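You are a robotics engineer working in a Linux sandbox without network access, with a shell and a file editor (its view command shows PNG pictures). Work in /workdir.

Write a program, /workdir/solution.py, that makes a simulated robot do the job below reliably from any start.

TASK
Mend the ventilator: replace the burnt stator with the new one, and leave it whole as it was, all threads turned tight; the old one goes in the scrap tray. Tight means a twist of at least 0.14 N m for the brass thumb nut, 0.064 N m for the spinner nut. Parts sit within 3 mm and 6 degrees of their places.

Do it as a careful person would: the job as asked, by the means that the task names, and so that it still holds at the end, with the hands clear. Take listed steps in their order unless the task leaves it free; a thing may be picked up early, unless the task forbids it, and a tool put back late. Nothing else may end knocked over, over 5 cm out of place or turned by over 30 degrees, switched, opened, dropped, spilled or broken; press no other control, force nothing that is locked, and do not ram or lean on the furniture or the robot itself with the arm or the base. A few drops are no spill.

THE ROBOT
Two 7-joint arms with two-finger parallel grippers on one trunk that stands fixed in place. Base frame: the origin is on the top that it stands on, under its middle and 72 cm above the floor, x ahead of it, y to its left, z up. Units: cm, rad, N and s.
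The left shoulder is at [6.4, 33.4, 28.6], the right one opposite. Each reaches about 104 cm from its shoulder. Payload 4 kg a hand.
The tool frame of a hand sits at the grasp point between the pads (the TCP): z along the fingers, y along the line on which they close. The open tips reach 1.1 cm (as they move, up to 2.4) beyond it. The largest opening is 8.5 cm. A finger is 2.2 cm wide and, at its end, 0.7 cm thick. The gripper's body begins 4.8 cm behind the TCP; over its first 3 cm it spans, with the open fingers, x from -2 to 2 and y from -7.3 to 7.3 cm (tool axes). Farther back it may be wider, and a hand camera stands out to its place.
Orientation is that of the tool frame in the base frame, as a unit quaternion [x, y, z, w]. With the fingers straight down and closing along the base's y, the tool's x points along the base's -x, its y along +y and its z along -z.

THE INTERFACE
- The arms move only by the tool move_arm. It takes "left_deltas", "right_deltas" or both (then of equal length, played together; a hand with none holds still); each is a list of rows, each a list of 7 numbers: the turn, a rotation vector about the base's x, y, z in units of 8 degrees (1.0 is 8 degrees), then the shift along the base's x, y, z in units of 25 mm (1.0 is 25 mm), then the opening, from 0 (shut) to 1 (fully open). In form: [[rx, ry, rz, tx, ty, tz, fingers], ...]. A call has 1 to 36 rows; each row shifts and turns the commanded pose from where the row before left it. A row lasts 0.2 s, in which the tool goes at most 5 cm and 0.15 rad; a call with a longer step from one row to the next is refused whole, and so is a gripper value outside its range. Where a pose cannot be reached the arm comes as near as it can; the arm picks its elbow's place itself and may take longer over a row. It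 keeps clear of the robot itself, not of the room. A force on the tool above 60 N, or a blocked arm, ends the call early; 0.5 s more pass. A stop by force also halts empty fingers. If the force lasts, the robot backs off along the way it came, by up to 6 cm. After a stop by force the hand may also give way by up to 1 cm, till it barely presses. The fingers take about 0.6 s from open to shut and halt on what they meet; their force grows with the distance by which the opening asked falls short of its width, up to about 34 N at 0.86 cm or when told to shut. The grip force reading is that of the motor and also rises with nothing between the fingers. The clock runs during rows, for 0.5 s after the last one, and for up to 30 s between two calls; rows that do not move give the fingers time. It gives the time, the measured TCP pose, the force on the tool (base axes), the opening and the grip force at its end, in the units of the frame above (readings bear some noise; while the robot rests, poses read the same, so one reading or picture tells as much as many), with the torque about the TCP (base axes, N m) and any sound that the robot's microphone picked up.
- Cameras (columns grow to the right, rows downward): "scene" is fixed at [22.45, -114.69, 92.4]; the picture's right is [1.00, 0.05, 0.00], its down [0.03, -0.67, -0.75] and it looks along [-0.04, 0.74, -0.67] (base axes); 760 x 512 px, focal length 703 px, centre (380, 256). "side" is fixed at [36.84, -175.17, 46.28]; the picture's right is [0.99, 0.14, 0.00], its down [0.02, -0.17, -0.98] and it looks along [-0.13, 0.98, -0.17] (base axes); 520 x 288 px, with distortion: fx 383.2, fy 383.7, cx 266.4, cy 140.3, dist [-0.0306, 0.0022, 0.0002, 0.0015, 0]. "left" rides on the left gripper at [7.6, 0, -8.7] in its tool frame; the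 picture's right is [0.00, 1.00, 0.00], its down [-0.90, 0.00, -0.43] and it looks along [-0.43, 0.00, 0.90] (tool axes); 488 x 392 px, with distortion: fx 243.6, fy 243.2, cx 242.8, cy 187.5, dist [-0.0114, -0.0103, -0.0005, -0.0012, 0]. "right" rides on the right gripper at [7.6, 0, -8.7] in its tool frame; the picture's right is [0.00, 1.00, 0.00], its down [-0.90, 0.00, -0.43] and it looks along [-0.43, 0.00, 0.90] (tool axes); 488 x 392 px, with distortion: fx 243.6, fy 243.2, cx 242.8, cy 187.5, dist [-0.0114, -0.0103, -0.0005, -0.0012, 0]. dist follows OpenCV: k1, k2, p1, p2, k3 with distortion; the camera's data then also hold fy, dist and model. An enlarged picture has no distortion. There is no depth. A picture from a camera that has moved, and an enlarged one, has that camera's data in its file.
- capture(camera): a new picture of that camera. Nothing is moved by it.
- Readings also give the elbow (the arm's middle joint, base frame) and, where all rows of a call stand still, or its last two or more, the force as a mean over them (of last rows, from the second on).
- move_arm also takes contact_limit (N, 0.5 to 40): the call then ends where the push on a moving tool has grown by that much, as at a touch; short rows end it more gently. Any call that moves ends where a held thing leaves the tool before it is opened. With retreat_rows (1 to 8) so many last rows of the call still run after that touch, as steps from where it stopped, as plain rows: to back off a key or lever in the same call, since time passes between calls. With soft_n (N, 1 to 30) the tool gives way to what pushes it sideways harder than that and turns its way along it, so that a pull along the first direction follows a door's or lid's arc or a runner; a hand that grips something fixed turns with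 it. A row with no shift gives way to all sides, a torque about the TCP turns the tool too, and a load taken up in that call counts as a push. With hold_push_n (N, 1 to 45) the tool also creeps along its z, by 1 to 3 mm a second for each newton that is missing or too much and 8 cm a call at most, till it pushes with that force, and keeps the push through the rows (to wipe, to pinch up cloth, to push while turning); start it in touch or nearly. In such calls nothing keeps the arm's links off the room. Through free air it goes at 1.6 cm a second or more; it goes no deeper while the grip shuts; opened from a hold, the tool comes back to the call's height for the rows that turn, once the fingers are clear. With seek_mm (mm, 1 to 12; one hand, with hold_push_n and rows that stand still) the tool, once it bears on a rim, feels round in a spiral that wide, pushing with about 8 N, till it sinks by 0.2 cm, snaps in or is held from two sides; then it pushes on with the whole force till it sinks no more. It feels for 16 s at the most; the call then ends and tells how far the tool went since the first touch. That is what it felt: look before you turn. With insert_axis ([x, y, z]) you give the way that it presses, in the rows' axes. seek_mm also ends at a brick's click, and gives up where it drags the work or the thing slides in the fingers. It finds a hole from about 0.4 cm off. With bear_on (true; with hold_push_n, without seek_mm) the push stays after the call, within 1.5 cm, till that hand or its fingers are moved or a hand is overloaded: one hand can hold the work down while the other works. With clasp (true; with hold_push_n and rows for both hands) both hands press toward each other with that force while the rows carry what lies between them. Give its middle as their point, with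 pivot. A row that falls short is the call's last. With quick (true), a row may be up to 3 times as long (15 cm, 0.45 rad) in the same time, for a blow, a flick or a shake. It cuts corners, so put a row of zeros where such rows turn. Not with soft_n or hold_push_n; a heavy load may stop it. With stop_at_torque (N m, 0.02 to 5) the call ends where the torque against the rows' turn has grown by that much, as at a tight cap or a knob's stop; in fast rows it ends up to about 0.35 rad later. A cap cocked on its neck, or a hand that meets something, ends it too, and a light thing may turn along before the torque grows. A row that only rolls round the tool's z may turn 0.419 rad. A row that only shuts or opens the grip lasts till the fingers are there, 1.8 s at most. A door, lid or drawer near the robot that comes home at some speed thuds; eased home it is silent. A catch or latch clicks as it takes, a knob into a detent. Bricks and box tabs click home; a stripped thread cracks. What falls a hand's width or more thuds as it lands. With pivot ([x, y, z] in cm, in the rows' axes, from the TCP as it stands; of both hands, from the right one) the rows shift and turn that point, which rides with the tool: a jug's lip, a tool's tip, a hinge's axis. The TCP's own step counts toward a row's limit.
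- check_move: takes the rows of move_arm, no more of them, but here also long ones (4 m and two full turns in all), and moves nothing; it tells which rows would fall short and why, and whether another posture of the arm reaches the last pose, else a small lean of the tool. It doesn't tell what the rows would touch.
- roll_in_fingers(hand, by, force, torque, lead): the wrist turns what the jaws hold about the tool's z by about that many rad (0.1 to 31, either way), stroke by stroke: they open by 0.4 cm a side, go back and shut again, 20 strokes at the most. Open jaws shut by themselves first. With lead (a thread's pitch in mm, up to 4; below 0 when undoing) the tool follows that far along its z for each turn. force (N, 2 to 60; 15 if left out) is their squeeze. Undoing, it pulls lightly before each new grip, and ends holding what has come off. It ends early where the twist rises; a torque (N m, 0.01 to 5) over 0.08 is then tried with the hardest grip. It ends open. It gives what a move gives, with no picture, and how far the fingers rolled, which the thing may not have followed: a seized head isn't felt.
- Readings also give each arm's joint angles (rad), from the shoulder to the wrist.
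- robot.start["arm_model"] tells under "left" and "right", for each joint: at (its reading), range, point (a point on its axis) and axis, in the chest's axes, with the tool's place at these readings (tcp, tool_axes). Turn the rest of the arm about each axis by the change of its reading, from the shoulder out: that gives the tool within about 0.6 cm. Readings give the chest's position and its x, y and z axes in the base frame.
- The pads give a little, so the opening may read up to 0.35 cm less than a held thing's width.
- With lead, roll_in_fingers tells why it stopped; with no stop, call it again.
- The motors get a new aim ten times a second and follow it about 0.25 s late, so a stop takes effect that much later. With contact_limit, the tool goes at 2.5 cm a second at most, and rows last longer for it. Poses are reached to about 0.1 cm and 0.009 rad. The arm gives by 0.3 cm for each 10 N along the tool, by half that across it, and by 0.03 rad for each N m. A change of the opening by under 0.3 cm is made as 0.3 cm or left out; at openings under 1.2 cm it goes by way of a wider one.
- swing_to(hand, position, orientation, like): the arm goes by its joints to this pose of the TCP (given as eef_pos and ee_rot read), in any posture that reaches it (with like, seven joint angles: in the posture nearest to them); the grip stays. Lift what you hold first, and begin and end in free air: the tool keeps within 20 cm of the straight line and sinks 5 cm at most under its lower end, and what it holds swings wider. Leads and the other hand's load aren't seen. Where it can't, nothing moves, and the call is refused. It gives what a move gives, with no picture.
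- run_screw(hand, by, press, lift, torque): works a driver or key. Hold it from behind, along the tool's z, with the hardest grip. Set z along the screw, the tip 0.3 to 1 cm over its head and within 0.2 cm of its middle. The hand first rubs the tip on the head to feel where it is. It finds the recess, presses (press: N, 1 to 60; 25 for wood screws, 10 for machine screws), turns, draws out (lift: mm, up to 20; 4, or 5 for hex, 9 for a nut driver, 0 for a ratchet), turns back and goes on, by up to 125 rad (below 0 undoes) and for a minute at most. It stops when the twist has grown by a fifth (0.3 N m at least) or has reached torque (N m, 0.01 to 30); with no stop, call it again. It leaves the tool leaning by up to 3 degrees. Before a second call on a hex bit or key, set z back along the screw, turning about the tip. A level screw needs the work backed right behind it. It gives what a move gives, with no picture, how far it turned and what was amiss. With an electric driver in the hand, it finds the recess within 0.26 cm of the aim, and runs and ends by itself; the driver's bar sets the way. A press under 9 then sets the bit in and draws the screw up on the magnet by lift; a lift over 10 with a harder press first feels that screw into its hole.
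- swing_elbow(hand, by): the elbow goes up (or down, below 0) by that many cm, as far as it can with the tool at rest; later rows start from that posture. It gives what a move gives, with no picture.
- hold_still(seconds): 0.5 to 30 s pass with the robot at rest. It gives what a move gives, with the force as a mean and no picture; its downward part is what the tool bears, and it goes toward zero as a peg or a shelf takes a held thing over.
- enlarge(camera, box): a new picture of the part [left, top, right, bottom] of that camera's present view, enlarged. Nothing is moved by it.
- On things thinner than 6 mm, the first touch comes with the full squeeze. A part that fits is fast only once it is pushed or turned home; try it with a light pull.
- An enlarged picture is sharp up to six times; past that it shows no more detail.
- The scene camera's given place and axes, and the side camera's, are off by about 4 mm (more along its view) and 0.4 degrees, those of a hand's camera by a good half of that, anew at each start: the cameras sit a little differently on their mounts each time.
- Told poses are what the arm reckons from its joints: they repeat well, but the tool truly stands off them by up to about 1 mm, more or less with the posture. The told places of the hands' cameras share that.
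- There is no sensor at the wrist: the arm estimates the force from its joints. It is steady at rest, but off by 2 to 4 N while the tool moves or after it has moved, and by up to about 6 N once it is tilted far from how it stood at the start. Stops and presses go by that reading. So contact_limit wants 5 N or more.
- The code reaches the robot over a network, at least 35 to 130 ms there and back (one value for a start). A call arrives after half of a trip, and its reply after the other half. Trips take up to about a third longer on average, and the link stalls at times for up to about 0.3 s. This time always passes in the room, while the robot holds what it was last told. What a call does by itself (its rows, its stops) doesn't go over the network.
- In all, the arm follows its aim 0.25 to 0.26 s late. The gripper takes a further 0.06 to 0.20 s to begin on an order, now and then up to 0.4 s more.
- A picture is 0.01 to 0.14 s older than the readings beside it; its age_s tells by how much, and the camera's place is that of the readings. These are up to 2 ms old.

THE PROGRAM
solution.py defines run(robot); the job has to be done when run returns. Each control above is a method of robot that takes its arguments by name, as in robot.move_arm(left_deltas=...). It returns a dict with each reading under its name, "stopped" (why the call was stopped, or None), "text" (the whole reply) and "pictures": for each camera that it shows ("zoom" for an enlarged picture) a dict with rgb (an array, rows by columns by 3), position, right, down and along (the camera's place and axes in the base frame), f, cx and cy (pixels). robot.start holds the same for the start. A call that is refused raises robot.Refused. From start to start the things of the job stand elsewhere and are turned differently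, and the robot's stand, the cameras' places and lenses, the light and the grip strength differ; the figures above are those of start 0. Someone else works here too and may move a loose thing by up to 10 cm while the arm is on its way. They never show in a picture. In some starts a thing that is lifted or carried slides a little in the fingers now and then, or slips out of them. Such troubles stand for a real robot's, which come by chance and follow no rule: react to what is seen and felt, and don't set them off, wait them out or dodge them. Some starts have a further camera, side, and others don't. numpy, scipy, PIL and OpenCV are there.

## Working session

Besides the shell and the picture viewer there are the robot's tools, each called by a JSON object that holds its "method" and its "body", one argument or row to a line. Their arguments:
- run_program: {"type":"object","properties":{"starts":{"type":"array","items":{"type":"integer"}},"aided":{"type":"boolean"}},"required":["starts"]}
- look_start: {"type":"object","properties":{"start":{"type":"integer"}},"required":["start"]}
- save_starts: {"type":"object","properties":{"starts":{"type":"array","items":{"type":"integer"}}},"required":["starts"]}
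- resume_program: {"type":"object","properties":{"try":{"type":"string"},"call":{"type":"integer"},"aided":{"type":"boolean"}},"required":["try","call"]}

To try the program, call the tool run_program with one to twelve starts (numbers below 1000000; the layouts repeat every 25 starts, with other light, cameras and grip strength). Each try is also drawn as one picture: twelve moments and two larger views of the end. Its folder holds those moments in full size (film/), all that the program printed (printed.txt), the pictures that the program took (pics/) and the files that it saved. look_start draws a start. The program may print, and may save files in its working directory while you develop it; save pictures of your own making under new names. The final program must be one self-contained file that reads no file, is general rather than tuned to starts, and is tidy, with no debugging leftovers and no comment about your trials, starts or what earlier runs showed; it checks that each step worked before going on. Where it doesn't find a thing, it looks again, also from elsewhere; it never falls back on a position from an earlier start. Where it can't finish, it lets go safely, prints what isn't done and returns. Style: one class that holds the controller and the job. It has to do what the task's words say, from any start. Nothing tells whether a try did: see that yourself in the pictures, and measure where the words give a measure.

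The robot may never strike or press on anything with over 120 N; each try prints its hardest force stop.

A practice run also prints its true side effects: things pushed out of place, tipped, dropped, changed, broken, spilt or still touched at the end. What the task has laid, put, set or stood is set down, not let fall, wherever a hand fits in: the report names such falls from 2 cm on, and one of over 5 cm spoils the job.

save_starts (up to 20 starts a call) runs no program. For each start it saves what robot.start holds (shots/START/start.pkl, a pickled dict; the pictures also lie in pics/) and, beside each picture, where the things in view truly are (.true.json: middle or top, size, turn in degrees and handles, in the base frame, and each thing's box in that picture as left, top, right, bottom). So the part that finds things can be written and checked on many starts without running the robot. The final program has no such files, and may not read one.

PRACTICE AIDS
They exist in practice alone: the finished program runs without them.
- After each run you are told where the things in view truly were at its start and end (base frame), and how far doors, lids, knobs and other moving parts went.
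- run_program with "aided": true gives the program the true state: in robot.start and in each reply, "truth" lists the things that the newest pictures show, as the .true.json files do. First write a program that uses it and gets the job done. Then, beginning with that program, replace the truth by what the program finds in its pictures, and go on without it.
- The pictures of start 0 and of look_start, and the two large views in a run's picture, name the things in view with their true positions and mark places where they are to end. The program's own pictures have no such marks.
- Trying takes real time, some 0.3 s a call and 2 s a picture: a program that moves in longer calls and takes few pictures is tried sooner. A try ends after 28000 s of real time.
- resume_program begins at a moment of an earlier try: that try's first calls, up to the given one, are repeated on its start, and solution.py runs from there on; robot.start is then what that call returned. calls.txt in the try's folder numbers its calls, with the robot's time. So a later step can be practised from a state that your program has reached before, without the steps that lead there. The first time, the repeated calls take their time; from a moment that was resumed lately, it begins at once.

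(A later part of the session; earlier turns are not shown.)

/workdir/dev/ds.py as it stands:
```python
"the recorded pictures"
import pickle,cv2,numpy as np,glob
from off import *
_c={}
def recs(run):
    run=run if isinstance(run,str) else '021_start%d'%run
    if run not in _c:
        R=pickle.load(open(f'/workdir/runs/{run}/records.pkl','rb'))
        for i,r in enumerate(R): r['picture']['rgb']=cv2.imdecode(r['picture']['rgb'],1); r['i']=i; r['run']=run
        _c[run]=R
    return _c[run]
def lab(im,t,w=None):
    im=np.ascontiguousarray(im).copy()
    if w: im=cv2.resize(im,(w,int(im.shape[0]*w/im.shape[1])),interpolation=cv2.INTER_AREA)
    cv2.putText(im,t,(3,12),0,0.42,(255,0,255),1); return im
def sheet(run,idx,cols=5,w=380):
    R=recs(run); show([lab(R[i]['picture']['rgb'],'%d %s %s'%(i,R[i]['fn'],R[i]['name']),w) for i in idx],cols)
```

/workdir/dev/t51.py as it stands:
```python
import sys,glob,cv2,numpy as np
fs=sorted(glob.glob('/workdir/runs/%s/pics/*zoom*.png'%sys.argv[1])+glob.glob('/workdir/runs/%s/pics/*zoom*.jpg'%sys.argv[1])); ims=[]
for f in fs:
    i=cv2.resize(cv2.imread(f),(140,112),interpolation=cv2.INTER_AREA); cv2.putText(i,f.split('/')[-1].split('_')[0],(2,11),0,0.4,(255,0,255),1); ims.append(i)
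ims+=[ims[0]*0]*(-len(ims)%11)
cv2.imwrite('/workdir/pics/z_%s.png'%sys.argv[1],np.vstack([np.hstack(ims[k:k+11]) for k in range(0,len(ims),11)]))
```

```bash
cd /workdir && for s in 100 101 102 103 104 105 106 107 108 109 110 111; do echo "== $s: $(wc -l < runs/041_start$s/calls.txt) calls; printed: $(wc -c < runs/041_start$s/printed.txt)"; done; ls runs/041_start109; head -20 runs/041_start109/calls.txt
```

```text
== 100: 939 calls; printed: 0
== 101: 1043 calls; printed: 0
== 102: 923 calls; printed: 0
== 103: 956 calls; printed: 0
== 104: 972 calls; printed: 0
== 105: 985 calls; printed: 0
== 106: 965 calls; printed: 0
== 107: 942 calls; printed: 0
== 108: 956 calls; printed: 0
== 109: 1351 calls; printed: 0
== 110: 928 calls; printed: 0
== 111: 948 calls; printed: 0
calls.txt
film
film.png
pics
printed.txt
solution.py
1 1.3 s swing_elbow
2 2.2 s swing_elbow
3 2.3 s check_move
4 5.1 s move_arm
5 6.0 s swing_elbow
6 6.1 s check_move
7 9.1 s move_arm
8 11.5 s swing_to
9 11.7 s check_move
10 16.1 s move_arm
11 17.0 s swing_elbow
12 17.1 s check_move
13 21.3 s move_arm
14 22.2 s swing_elbow
15 25.1 s swing_to
16 25.2 s check_move
17 27.4 s move_arm
18 28.5 s hold_still
19 28.6 s capture
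20 28.9 s check_move
```

```bash
cd /workdir && wc -l src/*.py && for s in 103 105 106; do python3 dev/t51.py 041_start$s; done; cat src/70_job.py
```

```text
   125 src/10_head.py
   251 src/20_arm.py
   231 src/30_move.py
   118 src/40_see.py
   151 src/45_fit.py
   131 src/47_find.py
   151 src/50_survey.py
   276 src/60_handle.py
   170 src/65_fallen.py
   333 src/70_job.py
  1937 total
    # ------------------------------------------------------------------ threads

    def stroke(self, name):
        """The widest and easiest stroke with which the worker can turn a nut: its middle yaw, lean and rolls."""
        yaws, rated = self.yaw(self.seats[name]) + np.arange(0, 360, 6.0), []
        for lean in (0, 3, -3, 6, -6):
            middles = self.grip_ease(name, self.worker, lean, self.things[name][0], yaws, True)
            for (yaw, ease), half in product(zip(yaws, middles), range(int(self.THREADS[self.kind(name)].sweep / 2), 23, -6)):
                if np.isfinite(ease) and (name == "spinner" or abs(self.wrap(yaw - yaws[0], 180)) + half < 49):
                    rolls = np.linspace(-half, half, 1 + int(np.ceil(half / 12)))
                    rated.append((ease + half / 8 - abs(lean) / 4, SimpleNamespace(name=name, yaw=yaw, lean=lean, rolls=rolls)))
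        for _, stroke in sorted(rated, key=lambda item: -item[0]):
            poses = self.on_nut(stroke, stroke.rolls)
            wrist = self.postures(self.worker, *poses)[0][:, 6]
            ease = self.ease(self.worker, *poses, self.part(name).width + 0.8, self.motor())
            if np.isfinite(ease).all() and np.abs(wrist).max() < 2.85 and np.ptp(wrist) < 3.0:
                return stroke
        raise RuntimeError("no hand can turn the %s" % name)

    def on_nut(self, stroke, roll=0.0):
        """The tool pose on a nut at a point of a stroke; an array of rolls gives arrays."""
        place, turn = self.grip_pose(stroke.name, self.things[stroke.name][0], stroke.yaw, stroke.lean)
        return place + np.zeros(np.shape(roll) + (3,)), turn @ self.spin(-roll)

    def bar_blades(self, stroke):
        """Put the helper's shut fingers between two blades, so that the rotor cannot turn. Returns whether they are there."""
        fan, hand = self.things["base"][0], self.helper
        turning = self.postures(self.worker, *self.on_nut(stroke, stroke.rolls))[0]
        rival = self.spheres(self.worker, turning, self.opening(self.part("spinner").width))
        poses = []
        for gap, skew, lean in product((0, 120, 240), (0, -15, 15, -30, 30), (50, 40, 60)):
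            side = self.yaw(self.things["impeller"]) + self.BLADE_GAP + gap
            turn = self.tool(side + skew, lean)
            poses.append((fan + 7.2 * self.heading(side) + 10.3 * self.UP - self.tip(0) * turn[:, 2], turn, abs(skew) / 60))
        places, turns, skews = map(np.array, zip(*poses))
        ease = self.ease(hand, places, turns, 0.0, self.motor(), rival) - skews
        if not np.isfinite(ease).any():
            raise RuntimeError("no hand can hold the impeller")
        pose = places[np.argmax(ease)], turns[np.argmax(ease)]
        try:
            self.travel(hand, (pose[0] + 4.0 * self.UP - 4.0 * pose[1][:, 2], pose[1]), 0.0)
        except self.Blocked:
            self.arm[hand].barred.append(pose)
            return False
        if self.glide(hand, pose, stride=0.5, contact_limit=9):
            return True
        self.free_blades()
        return False

    def free_blades(self):
        """Take the helper's fingers out from between the blades, if they are there."""
        arm = self.arm[self.helper]
        if arm.gap == 0.0:
            self.shift(self.helper, 4.0 * self.UP - 4.0 * arm.aim[1][:, 2], stride=1.0)
            self.rest(self.helper)

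    def start_turning(self, name):
        """Set the worker's open fingers round a nut on its thread. Returns the stroke, or None if they did not get there."""
        stroke = self.stroke(name)
        if self.reach_for(name, self.worker, stroke.lean, stroke.yaw):
            if name != "spinner" or self.bar_blades(stroke):
                return stroke
            self.glide(self.worker, self.backed(self.on_nut(stroke)), stride=1.5)
        return None

    def stop_turning(self, stroke):
        """Take the hands off a nut."""
        self.free_blades()
        self.glide(self.worker, self.on_nut(stroke), gap=self.part(stroke.name).width + 0.8)
        self.glide(self.worker, self.backed(self.on_nut(stroke)), stride=1.5)

    def engaged(self, name):
        """By how many turns a nut is on its thread."""
        return (self.entry(name)[2] - self.things[name][0][2]) / self.THREADS[self.kind(name)].pitch

    def wind(self, stroke, turns, squeeze):
        """Turn a nut stroke by stroke, following its thread; turns above zero undo it. Returns False if the hand is stopped."""
        name, rolls = stroke.name, stroke.rolls * np.sign(turns)
        width, place = self.part(name).width, self.things[name][0]
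        self.glide(self.worker, self.on_nut(stroke, rolls[0]), gap=width + 0.7)
        for _ in range(int(np.ceil(abs(turns) * 360 / (np.ptp(stroke.rolls) - 3.0)))):
            steps = [(*self.on_nut(stroke, roll), width - squeeze) for roll in rolls]
            steps.append((*steps[-1][:2], width + 0.7))
            rise = self.THREADS[self.kind(name)].pitch * (rolls[-1] - rolls[0]) / 360
            place[2] = np.clip(place[2] + rise, self.seats[name][0][2], self.entry(name)[2])
            if not self.play(self.worker, steps + [(*self.on_nut(stroke, roll), width + 0.7) for roll in rolls[-2::-1]]):
                self.grip(self.worker, width + 0.7)
                return False
        return True

    def comes_off(self, stroke):
        """Try a nut with a light pull and leave it where it was."""
        hand, width = self.worker, self.part(stroke.name).width
        self.glide(hand, self.on_nut(stroke), gap=width + 0.7)
        self.grip(hand, width - 1.0)
        free = self.shift(hand, 0.6 * self.UP, stride=0.1, contact_limit=6)
        missing = self.now[hand + "_finger_gap"] < width - 0.6
        if not missing:
            self.glide(hand, self.on_nut(stroke), stride=0.2)
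        self.grip(hand, width + 0.7)
        return free or missing

    def undo(self, name):
        """Unscrew a nut until it yields to a light pull."""
        if stroke := self.start_turning(name):
            for extra in (0.3, 0.7, 1.5, 3.0):
                if not self.wind(stroke, self.engaged(name) + extra, 0.6):
                    break
                if self.comes_off(stroke):
                    self.fast.discard(name)
                    break
            self.stop_turning(stroke)

    def tighten(self, stroke):
        """Turn a nut until the twist has risen. Returns whether it is tight."""
        hand, name = self.worker, stroke.name
        for _ in range(14):
            self.glide(hand, self.on_nut(stroke, stroke.rolls[-1] - 3.0), gap=self.part(name).width + 0.7)
            self.now = self.robot.roll_in_fingers(hand=hand, by=float(np.radians(min(86.0, np.ptp(stroke.rolls) - 6.0))),
                                                  force=15.0, torque=self.THREADS[self.kind(name)].twist)
            self.arm[hand].aim, self.arm[hand].gap = self.pose(hand), self.now[hand + "_finger_gap"]
            if "torque asked for" in (self.now["stopped"] or ""):
                self.things[name][0][2] = self.seats[name][0][2]
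                return not self.comes_off(stroke)
        return False

    def centre_impeller(self, stroke):
        """Tightening leaves the shaft at one end of its play in the hub: turn it to the middle, and both to where they stood."""
        hand, width, roll = self.worker, self.part("spinner").width, stroke.rolls[0]

        def blades():
            sector = self.hand_yaw(hand) + np.array([-60.0, 60.0])
            return self.blade_yaw([self.snap(hand)], self.seats["impeller"][0], self.blades_at_first, sector)

        def turn(by):
            end = np.clip(roll + by, stroke.rolls[0], min(stroke.rolls[0] + 56.0, stroke.rolls[-1]))
            self.glide(hand, self.on_nut(stroke, end))
            return end

        self.glide(hand, self.on_nut(stroke, roll), gap=width + 0.7)
        self.grip(hand, width - 0.6)
        centred = blades() - roll - self.KEY_PLAY
        for _ in range(5):
            missing = self.wrap(blades() - roll - centred, 120)
            if missing < 1.5:
                break
            roll = turn(missing)
        roll = turn(-10.0)
        self.free_blades()
        self.glide(hand, self.on_nut(stroke, max(roll + self.blades_at_first - blades(), stroke.rolls[0] - 12.0)))
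        self.grip(hand, width + 0.7)

    def screw_on(self, name):
        """Run a nut down its thread and tighten it; one that does not get tight is taken off for a new start."""
        if stroke := self.start_turning(name):
            self.fast.add(name)
            turns = self.THREADS[self.kind(name)].turns - (0.5 if name == "spinner" else 0.0)
            wound = self.wind(stroke, min(self.engaged(name) - turns, 0.0), 0.4)
            if wound and self.tighten(stroke):
                self.tight.add(name)
                if name == "spinner":
                    self.centre_impeller(stroke)
            self.stop_turning(stroke)
            if wound and name not in self.tight:
                self.undo(name)
                if name in self.built - self.fast:
                    self.park(name)

    # ------------------------------------------------------------------ the job

    def park(self, name, onward=None):
        """Take a part off the motor, or from where it stands, and stand it on a free place."""
        self.reserved.pop(name, None)
        if name not in self.built and (name in self.lost or not self.graspable(name)):
            self.lose(name)
            return
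        plan = self.plan_parking(name, onward)
        name, (grip, landing) = (name, plan) if plan else self.make_room(name, onward)
        if self.take(name, *grip):
            self.put_aside(grip[0], landing)

    def loose(self):
        """The parts that wait on the bench."""
        return {"new stator", *self.STACK} & set(self.things) - self.built

    def make_room(self, name, onward):
        """Another part whose place is needed for this one, and the plan for moving it away."""
        for other in sorted(self.loose() - {name}, key=lambda other: (self.part(other).radius, other)):
            pose = self.things.pop(other)
            plan = self.plan_parking(name, onward)
            self.things[other] = pose
            if plan:
                self.reserved[name] = plan[1][0]
                if plan := self.plan_parking(other):
                    return other, plan
                del self.reserved[name]
        raise RuntimeError("no hand can move the %s to a free place" % name)

    def in_tray(self, name):
        return np.abs(self.compose(self.invert(self.things["tray"]), self.things[name])[0]).max() < 2.8

    def scrap(self, name):
        """Stand a part in the tray."""
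        self.search("tray")
        place, turn = self.things["tray"]
        plan = self.plan_carry(name, (place + self.UP * self.TRAY_FLOOR, turn), self.ways(name, name in self.built), False)
        if plan is None:
            self.scrapped = self.in_tray(name)
            if not self.scrapped:
                self.park(name)
        elif self.take(name, *plan[0]):
            hand, (goal, yaw) = plan[0][0], plan[1]
            self.travel(hand, self.carrying(hand, goal + 4.5 * self.UP, yaw))
            view = self.snap(hand)
            there = self.tray_as_booked(view) or self.sight(view, "tray") and np.linalg.norm(self.things["tray"][0] - place) < 1.0
            self.scrapped = there and self.set_down(hand, goal, yaw) and self.in_tray(name) and name not in self.lost

    def install(self, name):
        """Fetch a part from the bench and seat it on the motor."""
        plan = self.plan_carry(name, self.seats[name], self.ways(name), True)
        if plan is None:
            self.park(name, self.onward(name))
            return
        (hand, lean, yaw), (place, end_yaw) = plan
        self.rest(self.other(hand))
        self.travel(hand, self.backed(self.grip_pose(name, place, end_yaw, lean)), self.opening(self.part(name).width))
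        self.inspect_seat(hand, name)
        if self.take(name, hand, lean, yaw):
            missing = self.yaw(self.seats[name]) - end_yaw + self.arm[hand].held.twist
            self.insert(hand, end_yaw + self.wrap(missing, self.part(name).period))

    def next_step(self):
        """The step that is due, as a method and its argument; None when the job is done."""
        for hand, arm in self.arm.items():
            if arm.held:
                return self.put_aside, hand
        if self.lost:
            return self.regain, self.lost[-1]
        for name in reversed(self.STACK):
            if name in self.built and "burnt stator" in self.built:
                return self.undo if name in self.fast else self.park, name
        if not self.scrapped:
            return self.scrap, "burnt stator"
        for name in ("new stator", *self.STACK):
            if name not in self.built:
                return self.install, name
            if self.kind(name) in self.THREADS and name not in self.tight:
                return self.screw_on, name
        return None

    def unbar(self):
        """Forget which poses the arms have failed to reach. Returns whether there were any."""
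        barred = any(arm.barred for arm in self.arm.values())
        for arm in self.arm.values():
            arm.barred.clear()
        return barred

    def withdraw(self):
        """Take the empty hands out to their sides."""
        self.free_blades()
        for hand in sorted(self.HANDS, key=lambda hand: self.arm[hand].aim[0][2], reverse=True):
            if not self.arm[hand].held:
                self.rest(hand)

    def attempt(self, step, argument):
        """Take a step; where only poses that failed before are left for it, the arms start afresh from their sides."""
        try:
            step(argument)
        except RuntimeError:
            if not self.unbar():
                raise
            self.withdraw()

    def mend(self):
        """The whole job; a step that has not worked is due again."""
        self.survey()
        for name in ("impeller", "shell"):
            if plan := self.plan_parking(name):
                self.reserved[name] = plan[1][0]
        visits = Counter()
        while step := self.next_step():
            stage = frozenset(self.built), len(self.fast), len(self.tight), self.scrapped
            if not visits[stage]:
                self.unbar()
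            visits[stage] += 1
            if visits[stage] > 20:
                raise RuntimeError("the step %s (%s) fails again and again" % (step[0].__name__, step[1]))
            with suppress(self.Slipped, self.Blocked):
                self.attempt(*step)
        self.withdraw()

    def left_to_do(self):
        """What is not done yet, in words."""
        rebuilt = self.built if "new stator" in self.built else set()
        steps = [] if self.scrapped else ["put the burnt stator in the tray"]
        for name in ("new stator", *self.STACK):
            if name not in rebuilt:
                steps.append("fit the " + name)
            if self.kind(name) in self.THREADS and name not in self.tight:
                steps.append("tighten the " + name)
        return steps

    def empty(self, hand):
        """Set down what a hand holds: on a free place or, failing that, on whatever lies under it."""
        if self.arm[hand].held:
            with suppress(Exception):
                self.put_aside(hand)
        if self.arm[hand].held:
            self.shift(hand, -self.held_height(hand) * self.UP, stride=0.4, contact_limit=6)
            self.release(hand)

    def give_up(self, reason):
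        """Let go, take the hands away and say what is left to do."""
        steps = self.left_to_do()
        for hand in (self.helper, self.worker):
            try:
                self.empty(hand)
                self.free_blades()
                if self.arm[hand].aim[0][2] < 24.0:
                    self.grip(hand, min(self.FULL_GAP, self.now[hand + "_finger_gap"] + 1.0))
                    self.shift(hand, 8.0 * self.UP, stride=1.0, contact_limit=15)
                self.rest(hand)
            except Exception as trouble:
                steps.append("take the %s hand away (%s)" % (hand, trouble))
        print("Stopped: %s. Still to do: %s." % (reason, ", ".join(steps) or "nothing"))


def run(robot):
    mender = Mender(robot)
    try:
        mender.mend()
    except Exception as trouble:
        mender.give_up(trouble)
```

```bash
cd /workdir && cat src/10_head.py
```

```text
"""Mend the ventilator: swap its burnt stator for the new one and build it up again.

Lengths are in cm and angles in degrees, unless a name or a comment says otherwise.
A pose is a place and a rotation matrix; a part's place is the middle of its underside.
"""
from collections import Counter
from contextlib import suppress
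from functools import cache
from itertools import combinations, product
from types import SimpleNamespace

import cv2
import numpy as np
from scipy import ndimage
from scipy.optimize import least_squares, minimize
from scipy.sparse.csgraph import dijkstra
from scipy.spatial.transform import Rotation


class Mender:
    """The controller and the job."""

    HANDS = ("left", "right")
    UP = np.array([0.0, 0.0, 1.0])
    FULL_GAP, NUDGE_GAP, SQUEEZE = 8.5, 0.5, 0.25
    # The mast between the arms, as spheres: x, y, z, radius.
    MAST = np.array([(0, 0, 2.5, 5.2)]
                    + [(x, y, 9.8, 1.9) for x in (-8, -5, -2, 1, 4, 6.5) for y in (-1.7, 1.7)]
                    + [(-0.27 * (z - 10), 0, z, 2.3) for z in range(12, 80, 3)])
    BENCH_LOW, BENCH_HIGH, CELL = np.array([-30.0, -85.0]), np.array([45.0, 85.0]), 0.5

    # The ventilator. seat: height of a part's underside when it is built in; width: between the
    # fingers; hold and floor: the height at which they take it and the lowest that they may reach;
    # period: the turn after which it looks the same; leans: how the hand may lean at the motor;
    # tilts: the greatest tilt that is looked for after a fall.
    PARTS = {kind: SimpleNamespace(**dict(zip(
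        ("seat", "height", "radius", "width", "hold", "floor", "period", "leans", "tilts"), row))) for kind, row in {
        "spinner": (13.8, 2.3, 1.6, 3.2, 0.9, 0.25, 30, (0,), 180),
        "impeller": (10.4, 3.4, 9.4, 3.96, 3.1, 2.43, 360, (0, -18, 18), 90),
        "collar": (8.8, 1.4, 1.05, 2.12, 0.9, 0.22, 30, (0,), 90),
        "nut": (7.4, 1.8, 1.1, 2.2, 1.3, 0.69, 30, (0, 6, -6), 180),
        "shell": (5.2, 3.6, 4.9, 2.12, 3.1, 2.42, 180, (0,), 180),
        "stator": (2.15, 4.3, 4.9, 7.4, 2.0, 1.35, 90, (-60, -47), 90)}.items()}
    STACK = ("shell", "second nut", "first nut", "collar", "impeller", "spinner")
    # Holds on a part that lies anyhow: height on its axis, width, the bearings along which the fingers
    # may close (none: along the axis) and how far they may point off the axis.
    HOLDS = {"spinner": [(0.65, 3.2, range(0, 180, 3), 180), (1.1, 2.3, (), 180)],
             "impeller": [(2.9, 3.96, range(0, 180, 3), 20)],
             "collar": [(0.7, 2.12, range(0, 180, 3), 180), (0.7, 1.4, (), 180)],
             "nut": [(1.25, 2.2, range(0, 180, 3), 180), (0.9, 1.8, (), 180)],
             "shell": [(2.8, 2.12, range(0, 180, 3), 35), (1.1, 7.36, range(-6, 99, 3), 90), (1.1, 7.36, (0, 90), 180)],
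             "stator": [(2.2, 7.4, (0, 90), 180)]}
    # Threads: turns from first catch to tight, rise per turn, the hand's sweep, twist to tighten in N m.
    THREADS = {"spinner": SimpleNamespace(turns=3.0, pitch=0.08, sweep=120.0, twist=0.11),
               "nut": SimpleNamespace(turns=6.0, pitch=0.1, sweep=96.0, twist=0.24)}
    STUDS = {"first nut": np.array([2.93, -2.93, 0.0]), "second nut": np.array([-2.93, 2.93, 0.0])}
    BASE_TOP, STUD_TOP, SHAFT_TOP, CLEAR, TRAY_FLOOR = 2.3, 8.8, 13.8, 15.2, 0.4
    BLADE_GAP, KEY_PLAY = 42.0, 19.0
    # Edges to be seen, as upright prisms: x, y, radius, bottom, top and, if not round, the half
    # lengths of the straight sides. One without height is a hole's mouth or a flat disc; it faces
    # up, or down where its bottom is None.
    SHAPES = {
        "spinner": [(0, 0, 1.55, -0.05, 1.33), (0, 0, 0.3, None, 0.0)],
        "impeller": [(0, 0, 2.0, 1.9, 3.4), (0, 0, 0.28, 3.4, 3.4)],
        "collar": [(0, 0, 1.05, 0.0, 1.4), (0, 0, 0.53, 1.4, 1.4), (0, 0, 0.53, None, 0.0)],
        "nut": [(0, 0, 1.03, 0.7, 1.8), (0, 0, 0.6, 0.0, 0.7), (0, 0, 0.33, 1.8, 1.8), (0, 0, 0.33, None, 0.0)],
        "shell": [(0, 0, 3.68, 0.0, 2.22), (0, 0, 1.08, 2.2, 3.6), (0, 0, 3.45, None, 0.0)]
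                 + [(x, -x, *lug) for x in (-2.95, 2.95) for lug in ((0.73, 0.0, 2.2), (0.35, 2.2, 2.2), (0.35, None, 0.0))]
                 + [(2.4 * np.cos(angle), 2.4 * np.sin(angle), 0.44, 2.2, 2.2) for angle in np.radians(range(45, 405, 60))],
        "stator": [(0, 0, 0.64, 1.3, 3.11, 3.03, 3.03)] + [(x, y, 0.37, 3.11, 3.11) for x in (-2.93, 2.93) for y in (-2.93, 2.93)],
        "tray": [(0, 0, 1.2, 2.53, 2.53, 5.76, 5.76)],
        "base": [(0, 0, 0.05, 0.0, 2.3, 6.45, 7.47), (0, 0, 1.57, 13.8, 15.1), (0, 0, 2.0, 13.8, 13.8)]
                + [(x, y, 0.4, 2.35, 2.35) for x in (-5.32, 5.32) for y in (-6.33, 6.33)],
        "studs": [(x, -x, *rod) for x in (-2.95, 2.95) for rod in ((0.29, 5.3, 8.68), (0.2, 8.8, 8.8))]
                 + [(0, 0, 1.95, 5.55, 5.55), (0, 0, 0.7, 6.0, 6.0)],
        "stud": [(0, 0, 0.29, 7.4, 8.7), (0, 0, 0.2, 8.8, 8.8), (0, 0, 0.74, 7.4, 7.4)],
        "shaft": [(0, 0, 0.4, 10.2, 12.4), (0, 0, 0.24, 12.4, 13.67), (0, 0, 0.15, 13.8, 13.8)]}
    DOME = (0.61, 1.76)  # the spinner's cap: height of its sphere's middle, and radius
    # tint and leeway: colour, as the difference from the bench's; shade: dark or bright; ring and level: where
    # on the thing that colour shows; beyond: the radius from which it no longer does; field: the radius
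    # of a close look; sure: the least agreement with its edges that counts as seeing it.
    LOOKS = {kind: SimpleNamespace(**dict(zip(
        ("tint", "leeway", "shade", "ring", "level", "beyond", "field", "sure"), row))) for kind, row in {
        "spinner": ((-0.09, -0.39), (0.09, 0.14), 1, (0.0, 1.4), 1.3, 2.3, 3.2, 0.26),
        "impeller": ((-0.85, -0.53), (0.55, 0.3), 0, (0.0, 8.0), 1.3, 11.0, 4.4, 0.38),
        "collar": ((-0.11, -0.47), (0.12, 0.19), -1, (0.5, 1.0), 1.2, 1.7, 2.7, 0.4),
        "nut": ((0.06, 0.48), (0.19, 0.35), 0, (0.3, 1.0), 1.6, 1.7, 2.7, 0.36),
        "shell": ((-0.12, -0.48), (0.09, 0.14), 1, (0.0, 3.5), 2.0, 5.2, 6.4, 0.38),
        "burnt stator": ((-0.03, -0.42), (0.15, 0.19), -1, (2.4, 3.6), 3.2, 5.6, 6.4, 0.34),
        "new stator": ((0.62, 0.35), (0.4, 0.5), 0, (2.3, 3.1), 3.9, 4.0, 6.4, 0.34),
        "tray": ((0.7, -0.5), (0.4, 0.3), 0, (0.0, 7.0), 1.6, 10.5, 12.0, 0.25)}.items()}

    class Slipped(Exception):
        """The part has left the fingers."""

    class Blocked(Exception):
        """The arm cannot get to a pose."""

    def __init__(self, robot):
        self.robot = robot
        self.now = robot.start
        chest = np.array(self.now["chest position"], float)
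        self.arm = {}
        for hand, side in zip(self.HANDS, (1, -1)):
            model = robot.start["arm_model"][hand]
            axes = np.array(model["axis"], float)
            self.arm[hand] = SimpleNamespace(
                at=np.array(model["at"]), range=np.array(model["range"]),
                points=np.array(model["point"]) + chest,
                axes=axes / np.linalg.norm(axes, axis=1, keepdims=True),
                tcp=np.array(model["tcp"]) + chest,
                tool=Rotation.from_matrix(np.array(model["tool_axes"]).T).as_matrix(),
                side=side, home=(np.array([38.0, 55.0 * side, 32.0]), self.tool(34 * side)),
                aim=self.pose(hand), gap=self.now[hand + "_finger_gap"], mount=np.zeros(6), held=None, barred=[], trail=[],
                tint=np.array([0.14, 0.56]))
        for hand, arm in self.arm.items():
            arm.resting = self.spheres(hand, self.postures(hand, arm.home[0][None], arm.home[1][None])[0])
        self.cells = self.grid(self.BENCH_LOW, self.BENCH_HIGH, self.CELL)
        self.bare = np.zeros(self.cells.shape[:2], bool)
        self.columns, self.sides, self.front = np.zeros((0, 4)), np.array([-43.0, 43.0]), self.BENCH_HIGH[0]
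        self.things, self.seats, self.reserved, self.blades_at_first = {}, {}, {}, 0.0
        # Parts on their seats, nuts that may hold on their threads, nuts tightened, parts not known to stand well.
        self.built, self.fast, self.tight, self.lost, self.scrapped = set(), set(), set(), [], False
        self.worker, self.helper = self.HANDS
```

View /workdir/pics/z_041_start105.png

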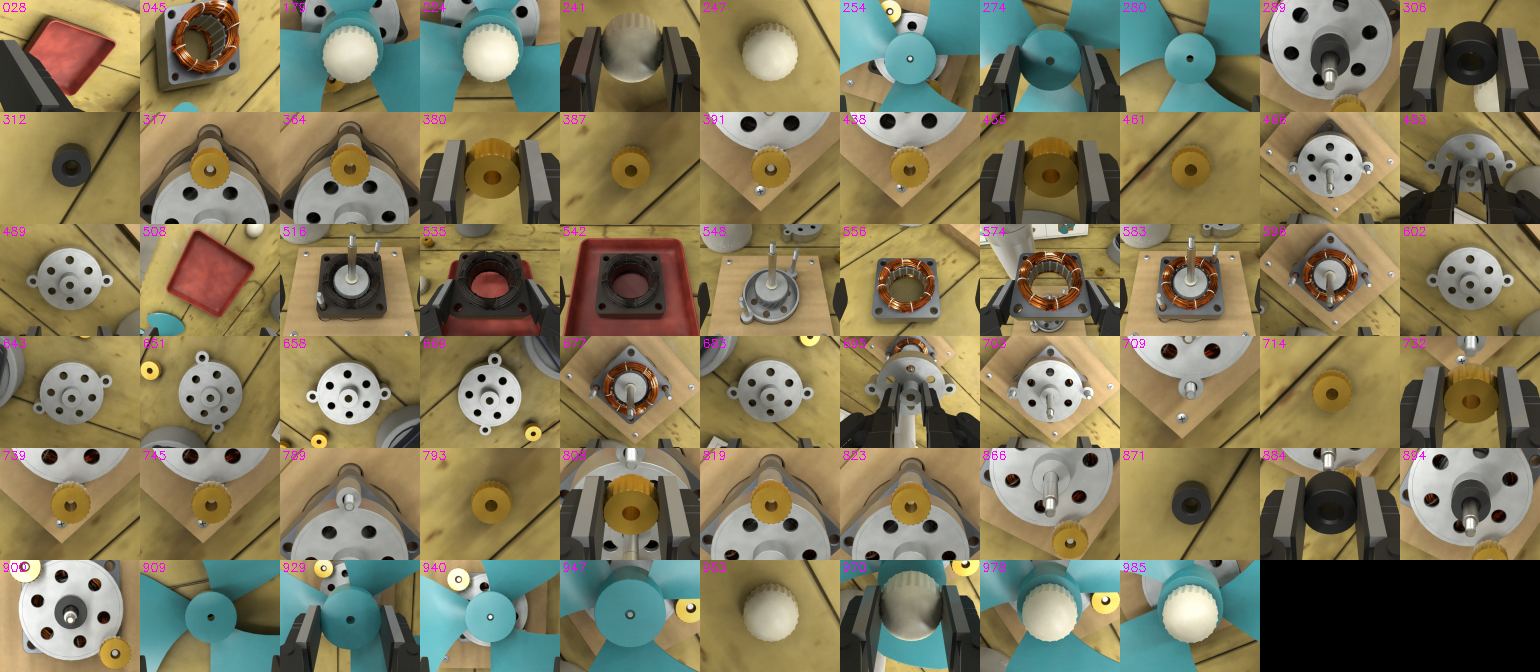

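View /workdir/pics/z_041_start106.png

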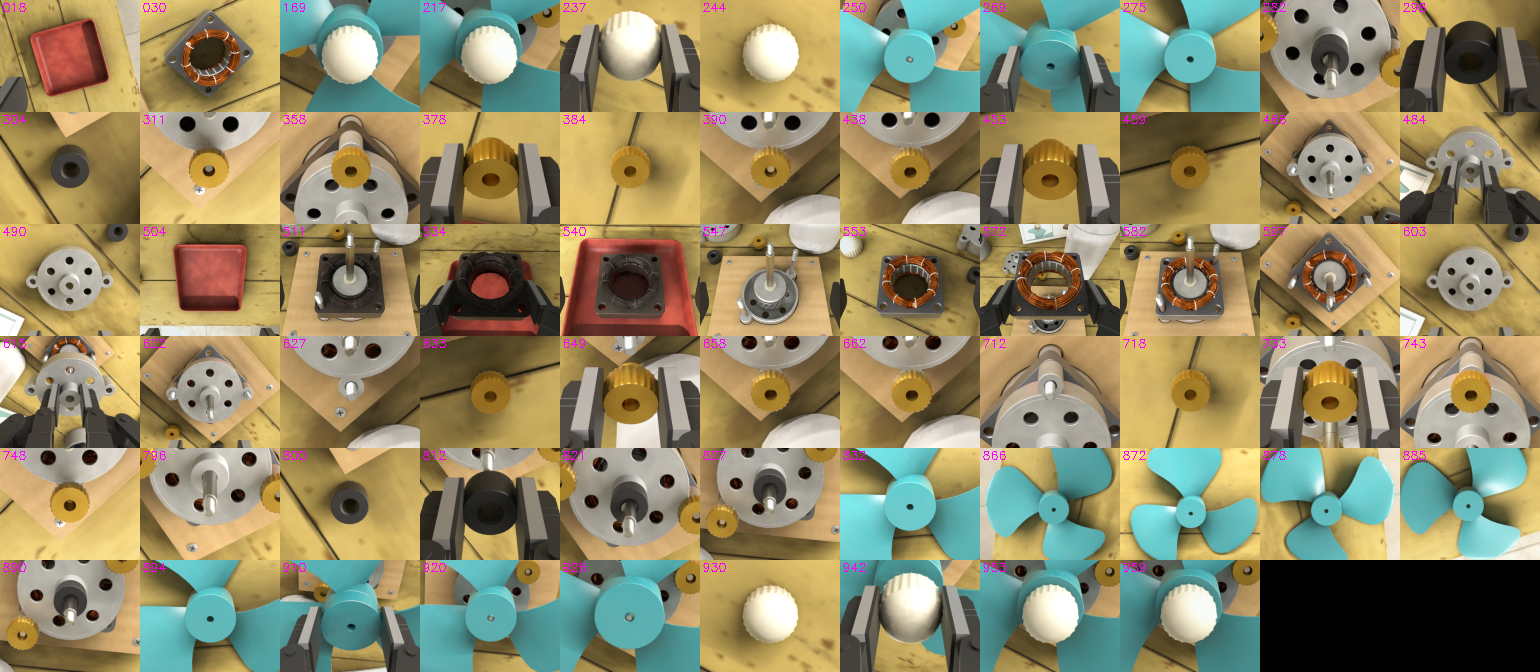

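View /workdir/pics/z_041_start103.png

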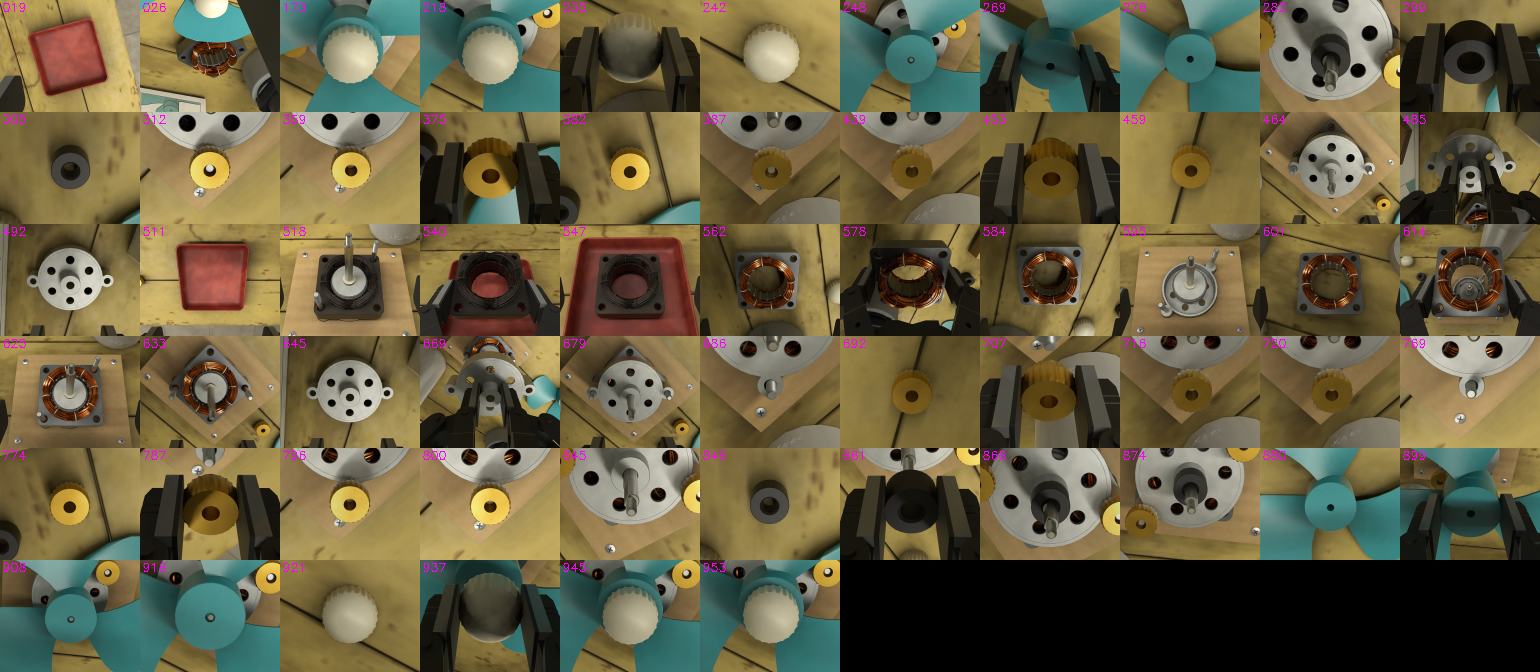

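```bash
cd /workdir && ls -t dev | head -20; grep -n "def blade_yaw" -A32 solution.py; grep -n "KEY_PLAY\|blades_at_first\|BLADE_GAP" solution.py
```

```text
t52.py
t51.py
t50.py
t49.py
e7.py
tap.py
t48.py
t47.py
t44.py
t46.py
t45.py
t33.py
t43.py
src_bak7
t42.py
t41.py
t40.py
e6.py
t39.py
t37.py
913:    def blade_yaw(self, views, place, near, sector=(0, 360)):
914-        """The impeller's yaw, as the one of its three likenesses that is nearest to a given yaw."""
915-        angles = np.arange(*sector, 2.0)
916-        rings = [[place + radius * self.heading(angle) + 1.2 * self.UP for angle in angles] for radius in (4, 5, 6, 7)]
917-        teal = sum(self.sample(self.coloured(view, "impeller"), self.project(view, rings)).sum(0) for view in views)
918-        blade = np.degrees(np.angle(teal @ np.exp(3j * np.radians(angles)))) / 3
919-        return near + self.wrap(blade - 96.4 - near, 120)
920-
921-    def tray_view(self, view):
922-        """The picture reduced to tray and bench, so that nothing in front of them adds an edge."""
923-        red = self.coloured(view, "tray")
924-        nearest = ndimage.distance_transform_edt(red + self.bench_mask(view) == 0, return_indices=True)[1]
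925-        return self.view(dict(view.picture, rgb=np.dstack([50 + 100 * red[tuple(nearest)]] * 3)), view.hand)
926-
927-    def tray_as_booked(self, view):
928-        """Whether the picture has the tray's colour, and no bench, inside its booked rim, and none of that colour round it."""
929-        place, turn = self.things["tray"]
930-        points = self.grid((-10.5, -10.5), (11, 11), 0.5, 2.5)
931-        pixels, out = self.project(view, place + points @ turn.T), np.abs(points[..., :2]).max(2)
932-        red, bench = self.sample(self.coloured(view, "tray"), pixels), self.sample(self.bench_mask(view), pixels)
933-        return red[out < 6.2].mean() > 0.08 and bench[out < 6.2].mean() < 0.015 and red[out > 8.2].mean() < 0.015
934-
935-    def recognise(self, view, name, pose, reach, twist):
936-        """The pose of a thing that a close look shows near the given one, or None."""
937-        kind = self.kind(name)
938-        spans = (reach, reach, 0, twist if kind in ("stator", "shell", "tray") else 0)
939-        found, agreement = self.fit([self.tray_view(view) if kind == "tray" else view], kind, pose, spans)
940-        doubt = 1.0 if self.share(view, name, found) > 0.15 else 1.25 if name in self.built else 1.7
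941-        return found if agreement > doubt * self.looks(name).sure else None
942-
943-    def inspect(self, hand, name, pose=None):
944-        """Take a close look at a thing where it is booked, or roughly at a pose, and book it. Returns whether it is there."""
945-        looks, rough = self.looks(name), pose is not None
58:    BLADE_GAP, KEY_PLAY = 42.0, 19.0
121:        self.things, self.seats, self.reserved, self.blades_at_first = {}, {}, {}, 0.0
1155:        self.seats["impeller"], self.blades_at_first = (self.seats["impeller"][0], self.spin(blades)), blades
1337:                self.seats[name] = self.seats[name][0], thing[1] @ self.spin(0.6 * self.KEY_PLAY)
1636:            side = self.yaw(self.things["impeller"]) + self.BLADE_GAP + gap
1737:            return self.blade_yaw([self.snap(hand)], self.seats["impeller"][0], self.blades_at_first, sector)
1746:        centred = blades() - roll - self.KEY_PLAY
1754:        self.glide(hand, self.on_nut(stroke, max(roll + self.blades_at_first - blades(), stroke.rolls[0] - 12.0)))
```

```bash
cd /workdir && for f in $(ls -t dev/t*.py | head -4); do echo "=== $f"; cat $f; done; tail -42 runs/041_start111/calls.txt; ls runs/041_start111/pics | tail -20
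```

```text
=== dev/t52.py
"the centring of the impeller, as recorded"
from tv import *
import glob,ds,re
for d in sorted(glob.glob('/workdir/runs/03[57]_*')):
    run=d.split('/')[-1]; txt=[l for l in open(d+'/printed.txt') if 'centred' in l]
    if not txt: continue
    R=recs(run); k=len(R)
    while R[k-1]['fn']=='snap': k-=1
    out=[]
    for r in R[k:]:
        M.arm[r['hand']].tint=r['tint']; hy=M.yaw(r['tool'])+180
        b=M.blade_yaw([vw(r)],r['seats']['impeller'][0],0,hy+np.array([-60.,60]))
        t={x['name']:x['yaw']-90 for x in r['truth']}
        out.append('hand %.1f est %.1f true %s'%(M.wrap(hy-M.yaw(R[k]['tool'])-180),b,M.wrap(t['fan impeller']) if 'fan impeller' in t else None))
    print(run[9:],' | '.join(out),re.findall(r' y(\d+)',txt[0])); ds._c.clear()
=== dev/t51.py
import sys,glob,cv2,numpy as np
fs=sorted(glob.glob('/workdir/runs/%s/pics/*zoom*.png'%sys.argv[1])+glob.glob('/workdir/runs/%s/pics/*zoom*.jpg'%sys.argv[1])); ims=[]
for f in fs:
    i=cv2.resize(cv2.imread(f),(140,112),interpolation=cv2.INTER_AREA); cv2.putText(i,f.split('/')[-1].split('_')[0],(2,11),0,0.4,(255,0,255),1); ims.append(i)
ims+=[ims[0]*0]*(-len(ims)%11)
cv2.imwrite('/workdir/pics/z_%s.png'%sys.argv[1],np.vstack([np.hstack(ims[k:k+11]) for k in range(0,len(ims),11)]))
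=== dev/t50.py
from fake import *
for fn,nth in (('wind',1),('insert',1),('set_down',2),('tighten',3),('survey',1)):
    b=Fake(2); m=Dry(b); b.bind(m); m.T=truth(2); m.takes=[]; m.moved=set(); m.rng=False; Dry.verbose=False; n=[0]; f=getattr(m,fn)
    def boom(*a,f=f,n=n,nth=nth):
        n[0]+=1
        if n[0]>=nth: raise RuntimeError('injected at '+fn)
        return f(*a)
    setattr(m,fn,boom)
    try: m.mend()
    except Exception as e: m.give_up(e)
    print('   ',{h:(a.aim[0].round(0).tolist(),a.held) for h,a in m.arm.items()})
=== dev/t49.py
from tv import *
import pickle
run='040_start1183'; C=pickle.load(open('../runs/%s/chart.pkl'%run,'rb')); m=Mender(Bot(0))
for k,v in C.items(): setattr(m,k,v)
m.lost=['shell']; p=m.things['shell']; print(p[0],p[1].round(2))
for holds in (Mender.HOLDS['shell'],[(2.8,2.12,range(0,180,3),35)],[(2.8,2.12,range(0,180,3),50)]):
    Mender.HOLDS['shell']=holds; r=m.rescues('shell'); print(len(r),[(g.hand,g.yaw,round(g.lean),round(g.left),round(g.rating,1)) for g in r[:4]])
907 1474.0 s roll_in_fingers
908 1475.3 s move_arm
909 1476.3 s move_arm
910 1477.9 s move_arm
911 1478.6 s move_arm
912 1479.7 s move_arm
913 1481.8 s move_arm
914 1483.0 s move_arm
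915 1484.0 s hold_still
916 1484.1 s capture
917 1485.2 s hold_still
918 1485.2 s capture
919 1486.4 s move_arm
920 1487.5 s hold_still
921 1487.5 s capture
922 1488.7 s move_arm
923 1489.8 s hold_still
924 1489.8 s capture
925 1491.0 s move_arm
926 1492.1 s hold_still
927 1492.2 s capture
928 1493.0 s move_arm
929 1494.1 s hold_still
930 1494.1 s capture
931 1494.9 s move_arm
932 1495.9 s move_arm
933 1497.8 s move_arm
934 1498.0 s check_move
935 1501.3 s move_arm
936 1503.4 s move_arm
937 1504.5 s hold_still
938 1504.5 s capture
939 1506.5 s move_arm
940 1507.5 s move_arm
941 1509.8 s move_arm
942 1511.9 s move_arm
943 1512.1 s check_move
944 1515.6 s move_arm
945 1515.7 s check_move
946 1519.3 s move_arm
947 1521.2 s move_arm
948 1523.2 s swing_to
943_zoom.json
943_zoom.png
945_left.json
945_left.png
950_zoom.json
950_zoom.png
952_left.json
952_left.png
981_left.json
981_left.png
983_left.json
983_left.png
986_left.json
986_left.png
989_left.json
989_left.png
992_left.json
992_left.png
995_left.json
995_left.png
```

```bash
cd /workdir/dev && timeout 550 python3 t52.py 2>&1 | cut -c1-330; cat tv.py | head -40
```

```text
1101 hand 0.0 est 20.5 true 21.0 | hand -60.1 est 14.7 true 12.0 | hand -60.1 est 14.7 true 12.0 | hand -41.2 est 33.0 true 31.0 | hand -22.4 est 51.8 true 49.0 | hand -4.0 est 54.7 true 51.0 | hand -4.0 est 54.6 true 51.0 | hand -14.0 est 44.5 true 42.0 ['84', '88']
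1102 hand 0.0 est 31.3 true 32.0 | hand -60.2 est 22.5 true 20.0 | hand -60.2 est 22.5 true 20.0 | hand -41.3 est 41.4 true 38.0 | hand -22.4 est -60.0 true 57.0 | hand -4.0 est -57.8 true 59.0 | hand -4.0 est -57.8 true 59.0 | hand -13.9 est 51.3 true 49.0 ['85', '88']
1104 hand 0.0 est 19.5 true 21.0 | hand -60.1 est 13.8 true 11.0 | hand -60.1 est 13.8 true 11.0 | hand -40.9 est 32.7 true 30.0 | hand -22.3 est 50.7 true 48.0 | hand -4.1 est 54.3 true 52.0 | hand -4.1 est 54.4 true 52.0 | hand -14.0 est 44.5 true 42.0 ['83', '88']
1105 hand 0.0 est 34.5 true 36.0 | hand -59.9 est 18.4 true 20.0 | hand -59.9 est 18.4 true 20.0 | hand -40.6 est 37.5 true 39.0 | hand -21.7 est 48.3 true 50.0 | hand -11.1 est 48.2 true 50.0 | hand -21.0 est 38.6 true 41.0 ['90', '92']
1106 hand 0.0 est 33.3 true 32.0 | hand -60.0 est 18.0 true 20.0 | hand -60.0 est 18.0 true 20.0 | hand -40.8 est 36.9 true 39.0 | hand -21.9 est 55.6 true 58.0 | hand -4.1 est -58.9 true 59.0 | hand -4.1 est -58.9 true 59.0 | hand -13.9 est 50.9 true 49.0 ['85', '88']
1108 hand 0.0 est 19.8 true 22.0 | hand -60.2 est 15.8 true 13.0 | hand -60.2 est 15.6 true 13.0 | hand -41.4 est 33.6 true 31.0 | hand -23.4 est 50.2 true 48.0 | hand -6.6 est 51.5 true 49.0 | hand -16.5 est 42.3 true 39.0 ['83', '87']
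1109 hand 0.0 est 18.1 true 20.0 | hand -60.1 est 13.0 true 10.0 | hand -60.1 est 13.0 true 10.0 | hand -40.9 est 32.0 true 29.0 | hand -21.7 est 50.7 true 48.0 | hand -4.2 est 54.9 true 52.0 | hand -4.2 est 54.9 true 52.0 | hand -14.0 est 44.8 true 42.0 ['82', '88']
1110 hand 0.0 est 33.0 true 35.0 | hand -59.8 est 25.4 true 22.0 | hand -59.8 est 25.4 true 22.0 | hand -41.1 est 43.4 true 40.0 | hand -22.8 est -59.4 true 58.0 | hand -5.5 est -55.2 true 62.0 | hand -4.0 est -55.1 true 62.0 | hand -13.7 est 55.2 true 52.0 ['82', '87']
1113 hand 0.0 est 38.2 true 39.0 | hand -59.9 est 28.0 true 25.0 | hand -59.9 est 28.0 true 25.0 | hand -40.7 est 47.6 true 44.0 | hand -21.1 est -53.1 true 64.0 | hand -4.0 est -50.3 true 66.0 | hand -4.0 est -50.3 true 66.0 | hand -13.8 est 59.7 true 57.0 ['83', '89']
1119 hand 0.0 est 34.6 true 32.0 | hand -60.0 est 18.9 true 20.0 | hand -60.0 est 19.1 true 20.0 | hand -41.1 est 37.4 true 39.0 | hand -22.5 est 54.8 true 56.0 | hand -5.3 est 59.9 true 56.0 | hand -4.2 est -59.8 true 56.0 | hand -13.8 est 50.2 true 47.0 ['86', '87']
1124 hand 0.0 est 36.8 true 34.0 | hand -60.2 est 21.6 true 23.0 | hand -60.2 est 21.6 true 23.0 | hand -41.3 est 40.3 true 42.0 | hand -22.3 est 57.0 true 58.0 | hand -5.6 est -58.0 true 59.0 | hand -4.2 est -57.7 true 59.0 | hand -13.9 est 52.4 true 49.0 ['88', '88']
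1100 hand 0.0 est 29.5 true 31.0 | hand -59.6 est 12.2 true 13.0 | hand -59.6 est 12.2 true 13.0 | hand -40.8 est 30.8 true 32.0 | hand -21.9 est 43.9 true 46.0 | hand -8.9 est 44.1 true 46.0 | hand -18.8 est 34.3 true 36.0 ['89', '92']
1107 hand 0.0 est 20.7 true 22.0 | hand -60.4 est 16.4 true 14.0 | hand -60.4 est 16.6 true 14.0 | hand -40.9 est 35.4 true 33.0 | hand -22.5 est 53.4 true 50.0 | hand -4.3 est 54.3 true 51.0 | hand -14.3 est 44.0 true 41.0 ['85', '88']
1111 hand 0.0 est 38.3 true 38.0 | hand -60.2 est 27.9 true 25.0 | hand -60.2 est 27.9 true 25.0 | hand -41.2 est 47.0 true 44.0 | hand -22.3 est -54.2 true 62.0 | hand -4.2 est -51.8 true 64.0 | hand -4.2 est -51.8 true 64.0 | hand -14.1 est 57.7 true 55.0 ['84', '88']
1112 hand 0.0 est 43.5 true 45.0 | hand -60.2 est 28.5 true 27.0 | hand -60.2 est 28.5 true 27.0 | hand -41.4 est 46.9 true 46.0 | hand -22.9 est 58.6 true 59.0 | hand -11.0 est 58.6 true 60.0 | hand -20.9 est 49.5 true 50.0 ['87', '91']
1114 hand 0.0 est 26.1 true 27.0 | hand -60.0 est 9.1 true 10.0 | hand -60.0 est 9.0 true 10.0 | hand -41.0 est 27.3 true 29.0 | hand -23.0 est 38.6 true 41.0 | hand -11.7 est 38.9 true 41.0 | hand -21.4 est 29.3 true 31.0 ['90', '93']
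1116 hand 0.0 est 23.0 true 24.0 | hand -60.2 est 18.6 true 15.0 | hand -60.2 est 18.6 true 15.0 | hand -41.5 est 36.6 true 34.0 | hand -23.6 est 52.0 true 51.0 | hand -8.0 est 56.6 true 54.0 | hand -4.4 est 56.8 true 54.0 | hand -14.2 est 47.0 true 44.0 ['84', '88']
1118 hand 0.0 est 25.1 true 31.0 | hand -60.8 est 9.4 true 10.0 | hand -60.8 est 9.1 true 10.0 | hand -41.9 est 30.5 true 29.0 | hand -20.5 est 43.7 true 42.0 | hand -7.7 est 41.4 true 43.0 | hand -17.5 est 31.4 true 33.0 ['92', '91']
1121 hand 0.0 est 37.9 true 38.0 | hand -60.3 est 27.4 true 25.0 | hand -60.3 est 27.4 true 25.0 | hand -41.4 est 46.6 true 44.0 | hand -22.3 est -55.4 true 62.0 | hand -4.5 est -53.1 true 64.0 | hand -4.5 est -53.2 true 64.0 | hand -14.3 est 57.3 true 54.0 ['83', '87']
1123 hand 0.0 est 23.1 true 25.0 | hand -60.4 est 17.5 true 15.0 | hand -60.4 est 17.5 true 15.0 | hand -41.3 est 35.9 true 34.0 | hand -22.9 est 54.2 true 52.0 | hand -4.6 est 57.6 true 55.0 | hand -4.6 est 57.6 true 55.0 | hand -14.4 est 48.0 true 46.0 ['83', '88']
1134 hand 0.0 est 17.4 true 20.0 | hand -60.2 est 11.9 true 9.0 | hand -60.2 est 11.9 true 9.0 | hand -41.2 est 30.6 true 28.0 | hand -22.6 est 48.9 true 46.0 | hand -4.2 est 51.6 true 49.0 | hand -4.2 est 51.5 true 49.0 | hand -14.0 est 42.0 true 39.0 ['88']
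1153 hand 0.0 est 33.7 true 32.0 | hand -60.5 est 18.0 true 19.0 | hand -60.5 est 18.0 true 19.0 | hand -41.7 est 36.4 true 38.0 | hand -23.2 est 55.6 true 56.0 | hand -4.7 est -55.6 true 60.0 | hand -4.7 est -55.6 true 60.0 | hand -14.6 est 53.2 true 50.0 ['82', '87']
1156 hand 0.0 est 38.7 true 36.0 | hand -60.3 est 22.1 true 23.0 | hand -60.3 est 22.1 true 23.0 | hand -41.4 est 40.3 true 41.0 | hand -23.2 est 57.3 true 58.0 | hand -6.0 est -58.6 true 58.0 | hand -4.1 est -58.0 true 58.0 | hand -14.1 est 51.8 true 49.0 ['86', '87']
from ds import *
import time
from scipy.spatial.transform import Rotation
M=Mender(Bot(0))
NAMES={'spinner':'spinner nut','impeller':'fan impeller','collar':'dust collar','nut':'brass thumb nut','shell':'front motor shell','tray':'scrap tray','rotor':'cage rotor','rear':'rear motor shell'}
def tp(r,name,near=None):
    k=M.kind(name); out=[]
    for t in r['truth']:
        if t['name']!=NAMES.get(k,name): continue
        yaw=t['yaw']-90; c=np.array(t.get('centre',t.get('top')),float); c[2]=t['foot_top_z'][0] if 'foot_top_z' in t else 0
        if k=='impeller': c=c-M.spin(yaw)@[0.42,0.5,0]
        out.append((c,M.spin(yaw)))
    if near is not None: out.sort(key=lambda o:np.linalg.norm(o[0]-near))
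    return out[0] if out else None
def vw(r): return M.view(r['picture'],r['hand'],r['mount'])
def over(v,shape,pose,t='',w=None,im=None):
    im=np.ascontiguousarray(v.rgb).copy() if im is None else im
    P=M.contours(shape,pose,v.eye)[0]@pose[1].T+pose[0]
    for x,y in M.project(v,P): cv2.circle(im,(int(x*16),int(y*16)),14,(0,255,0),-1,cv2.LINE_AA,4)
    return lab(im,t,w)
```

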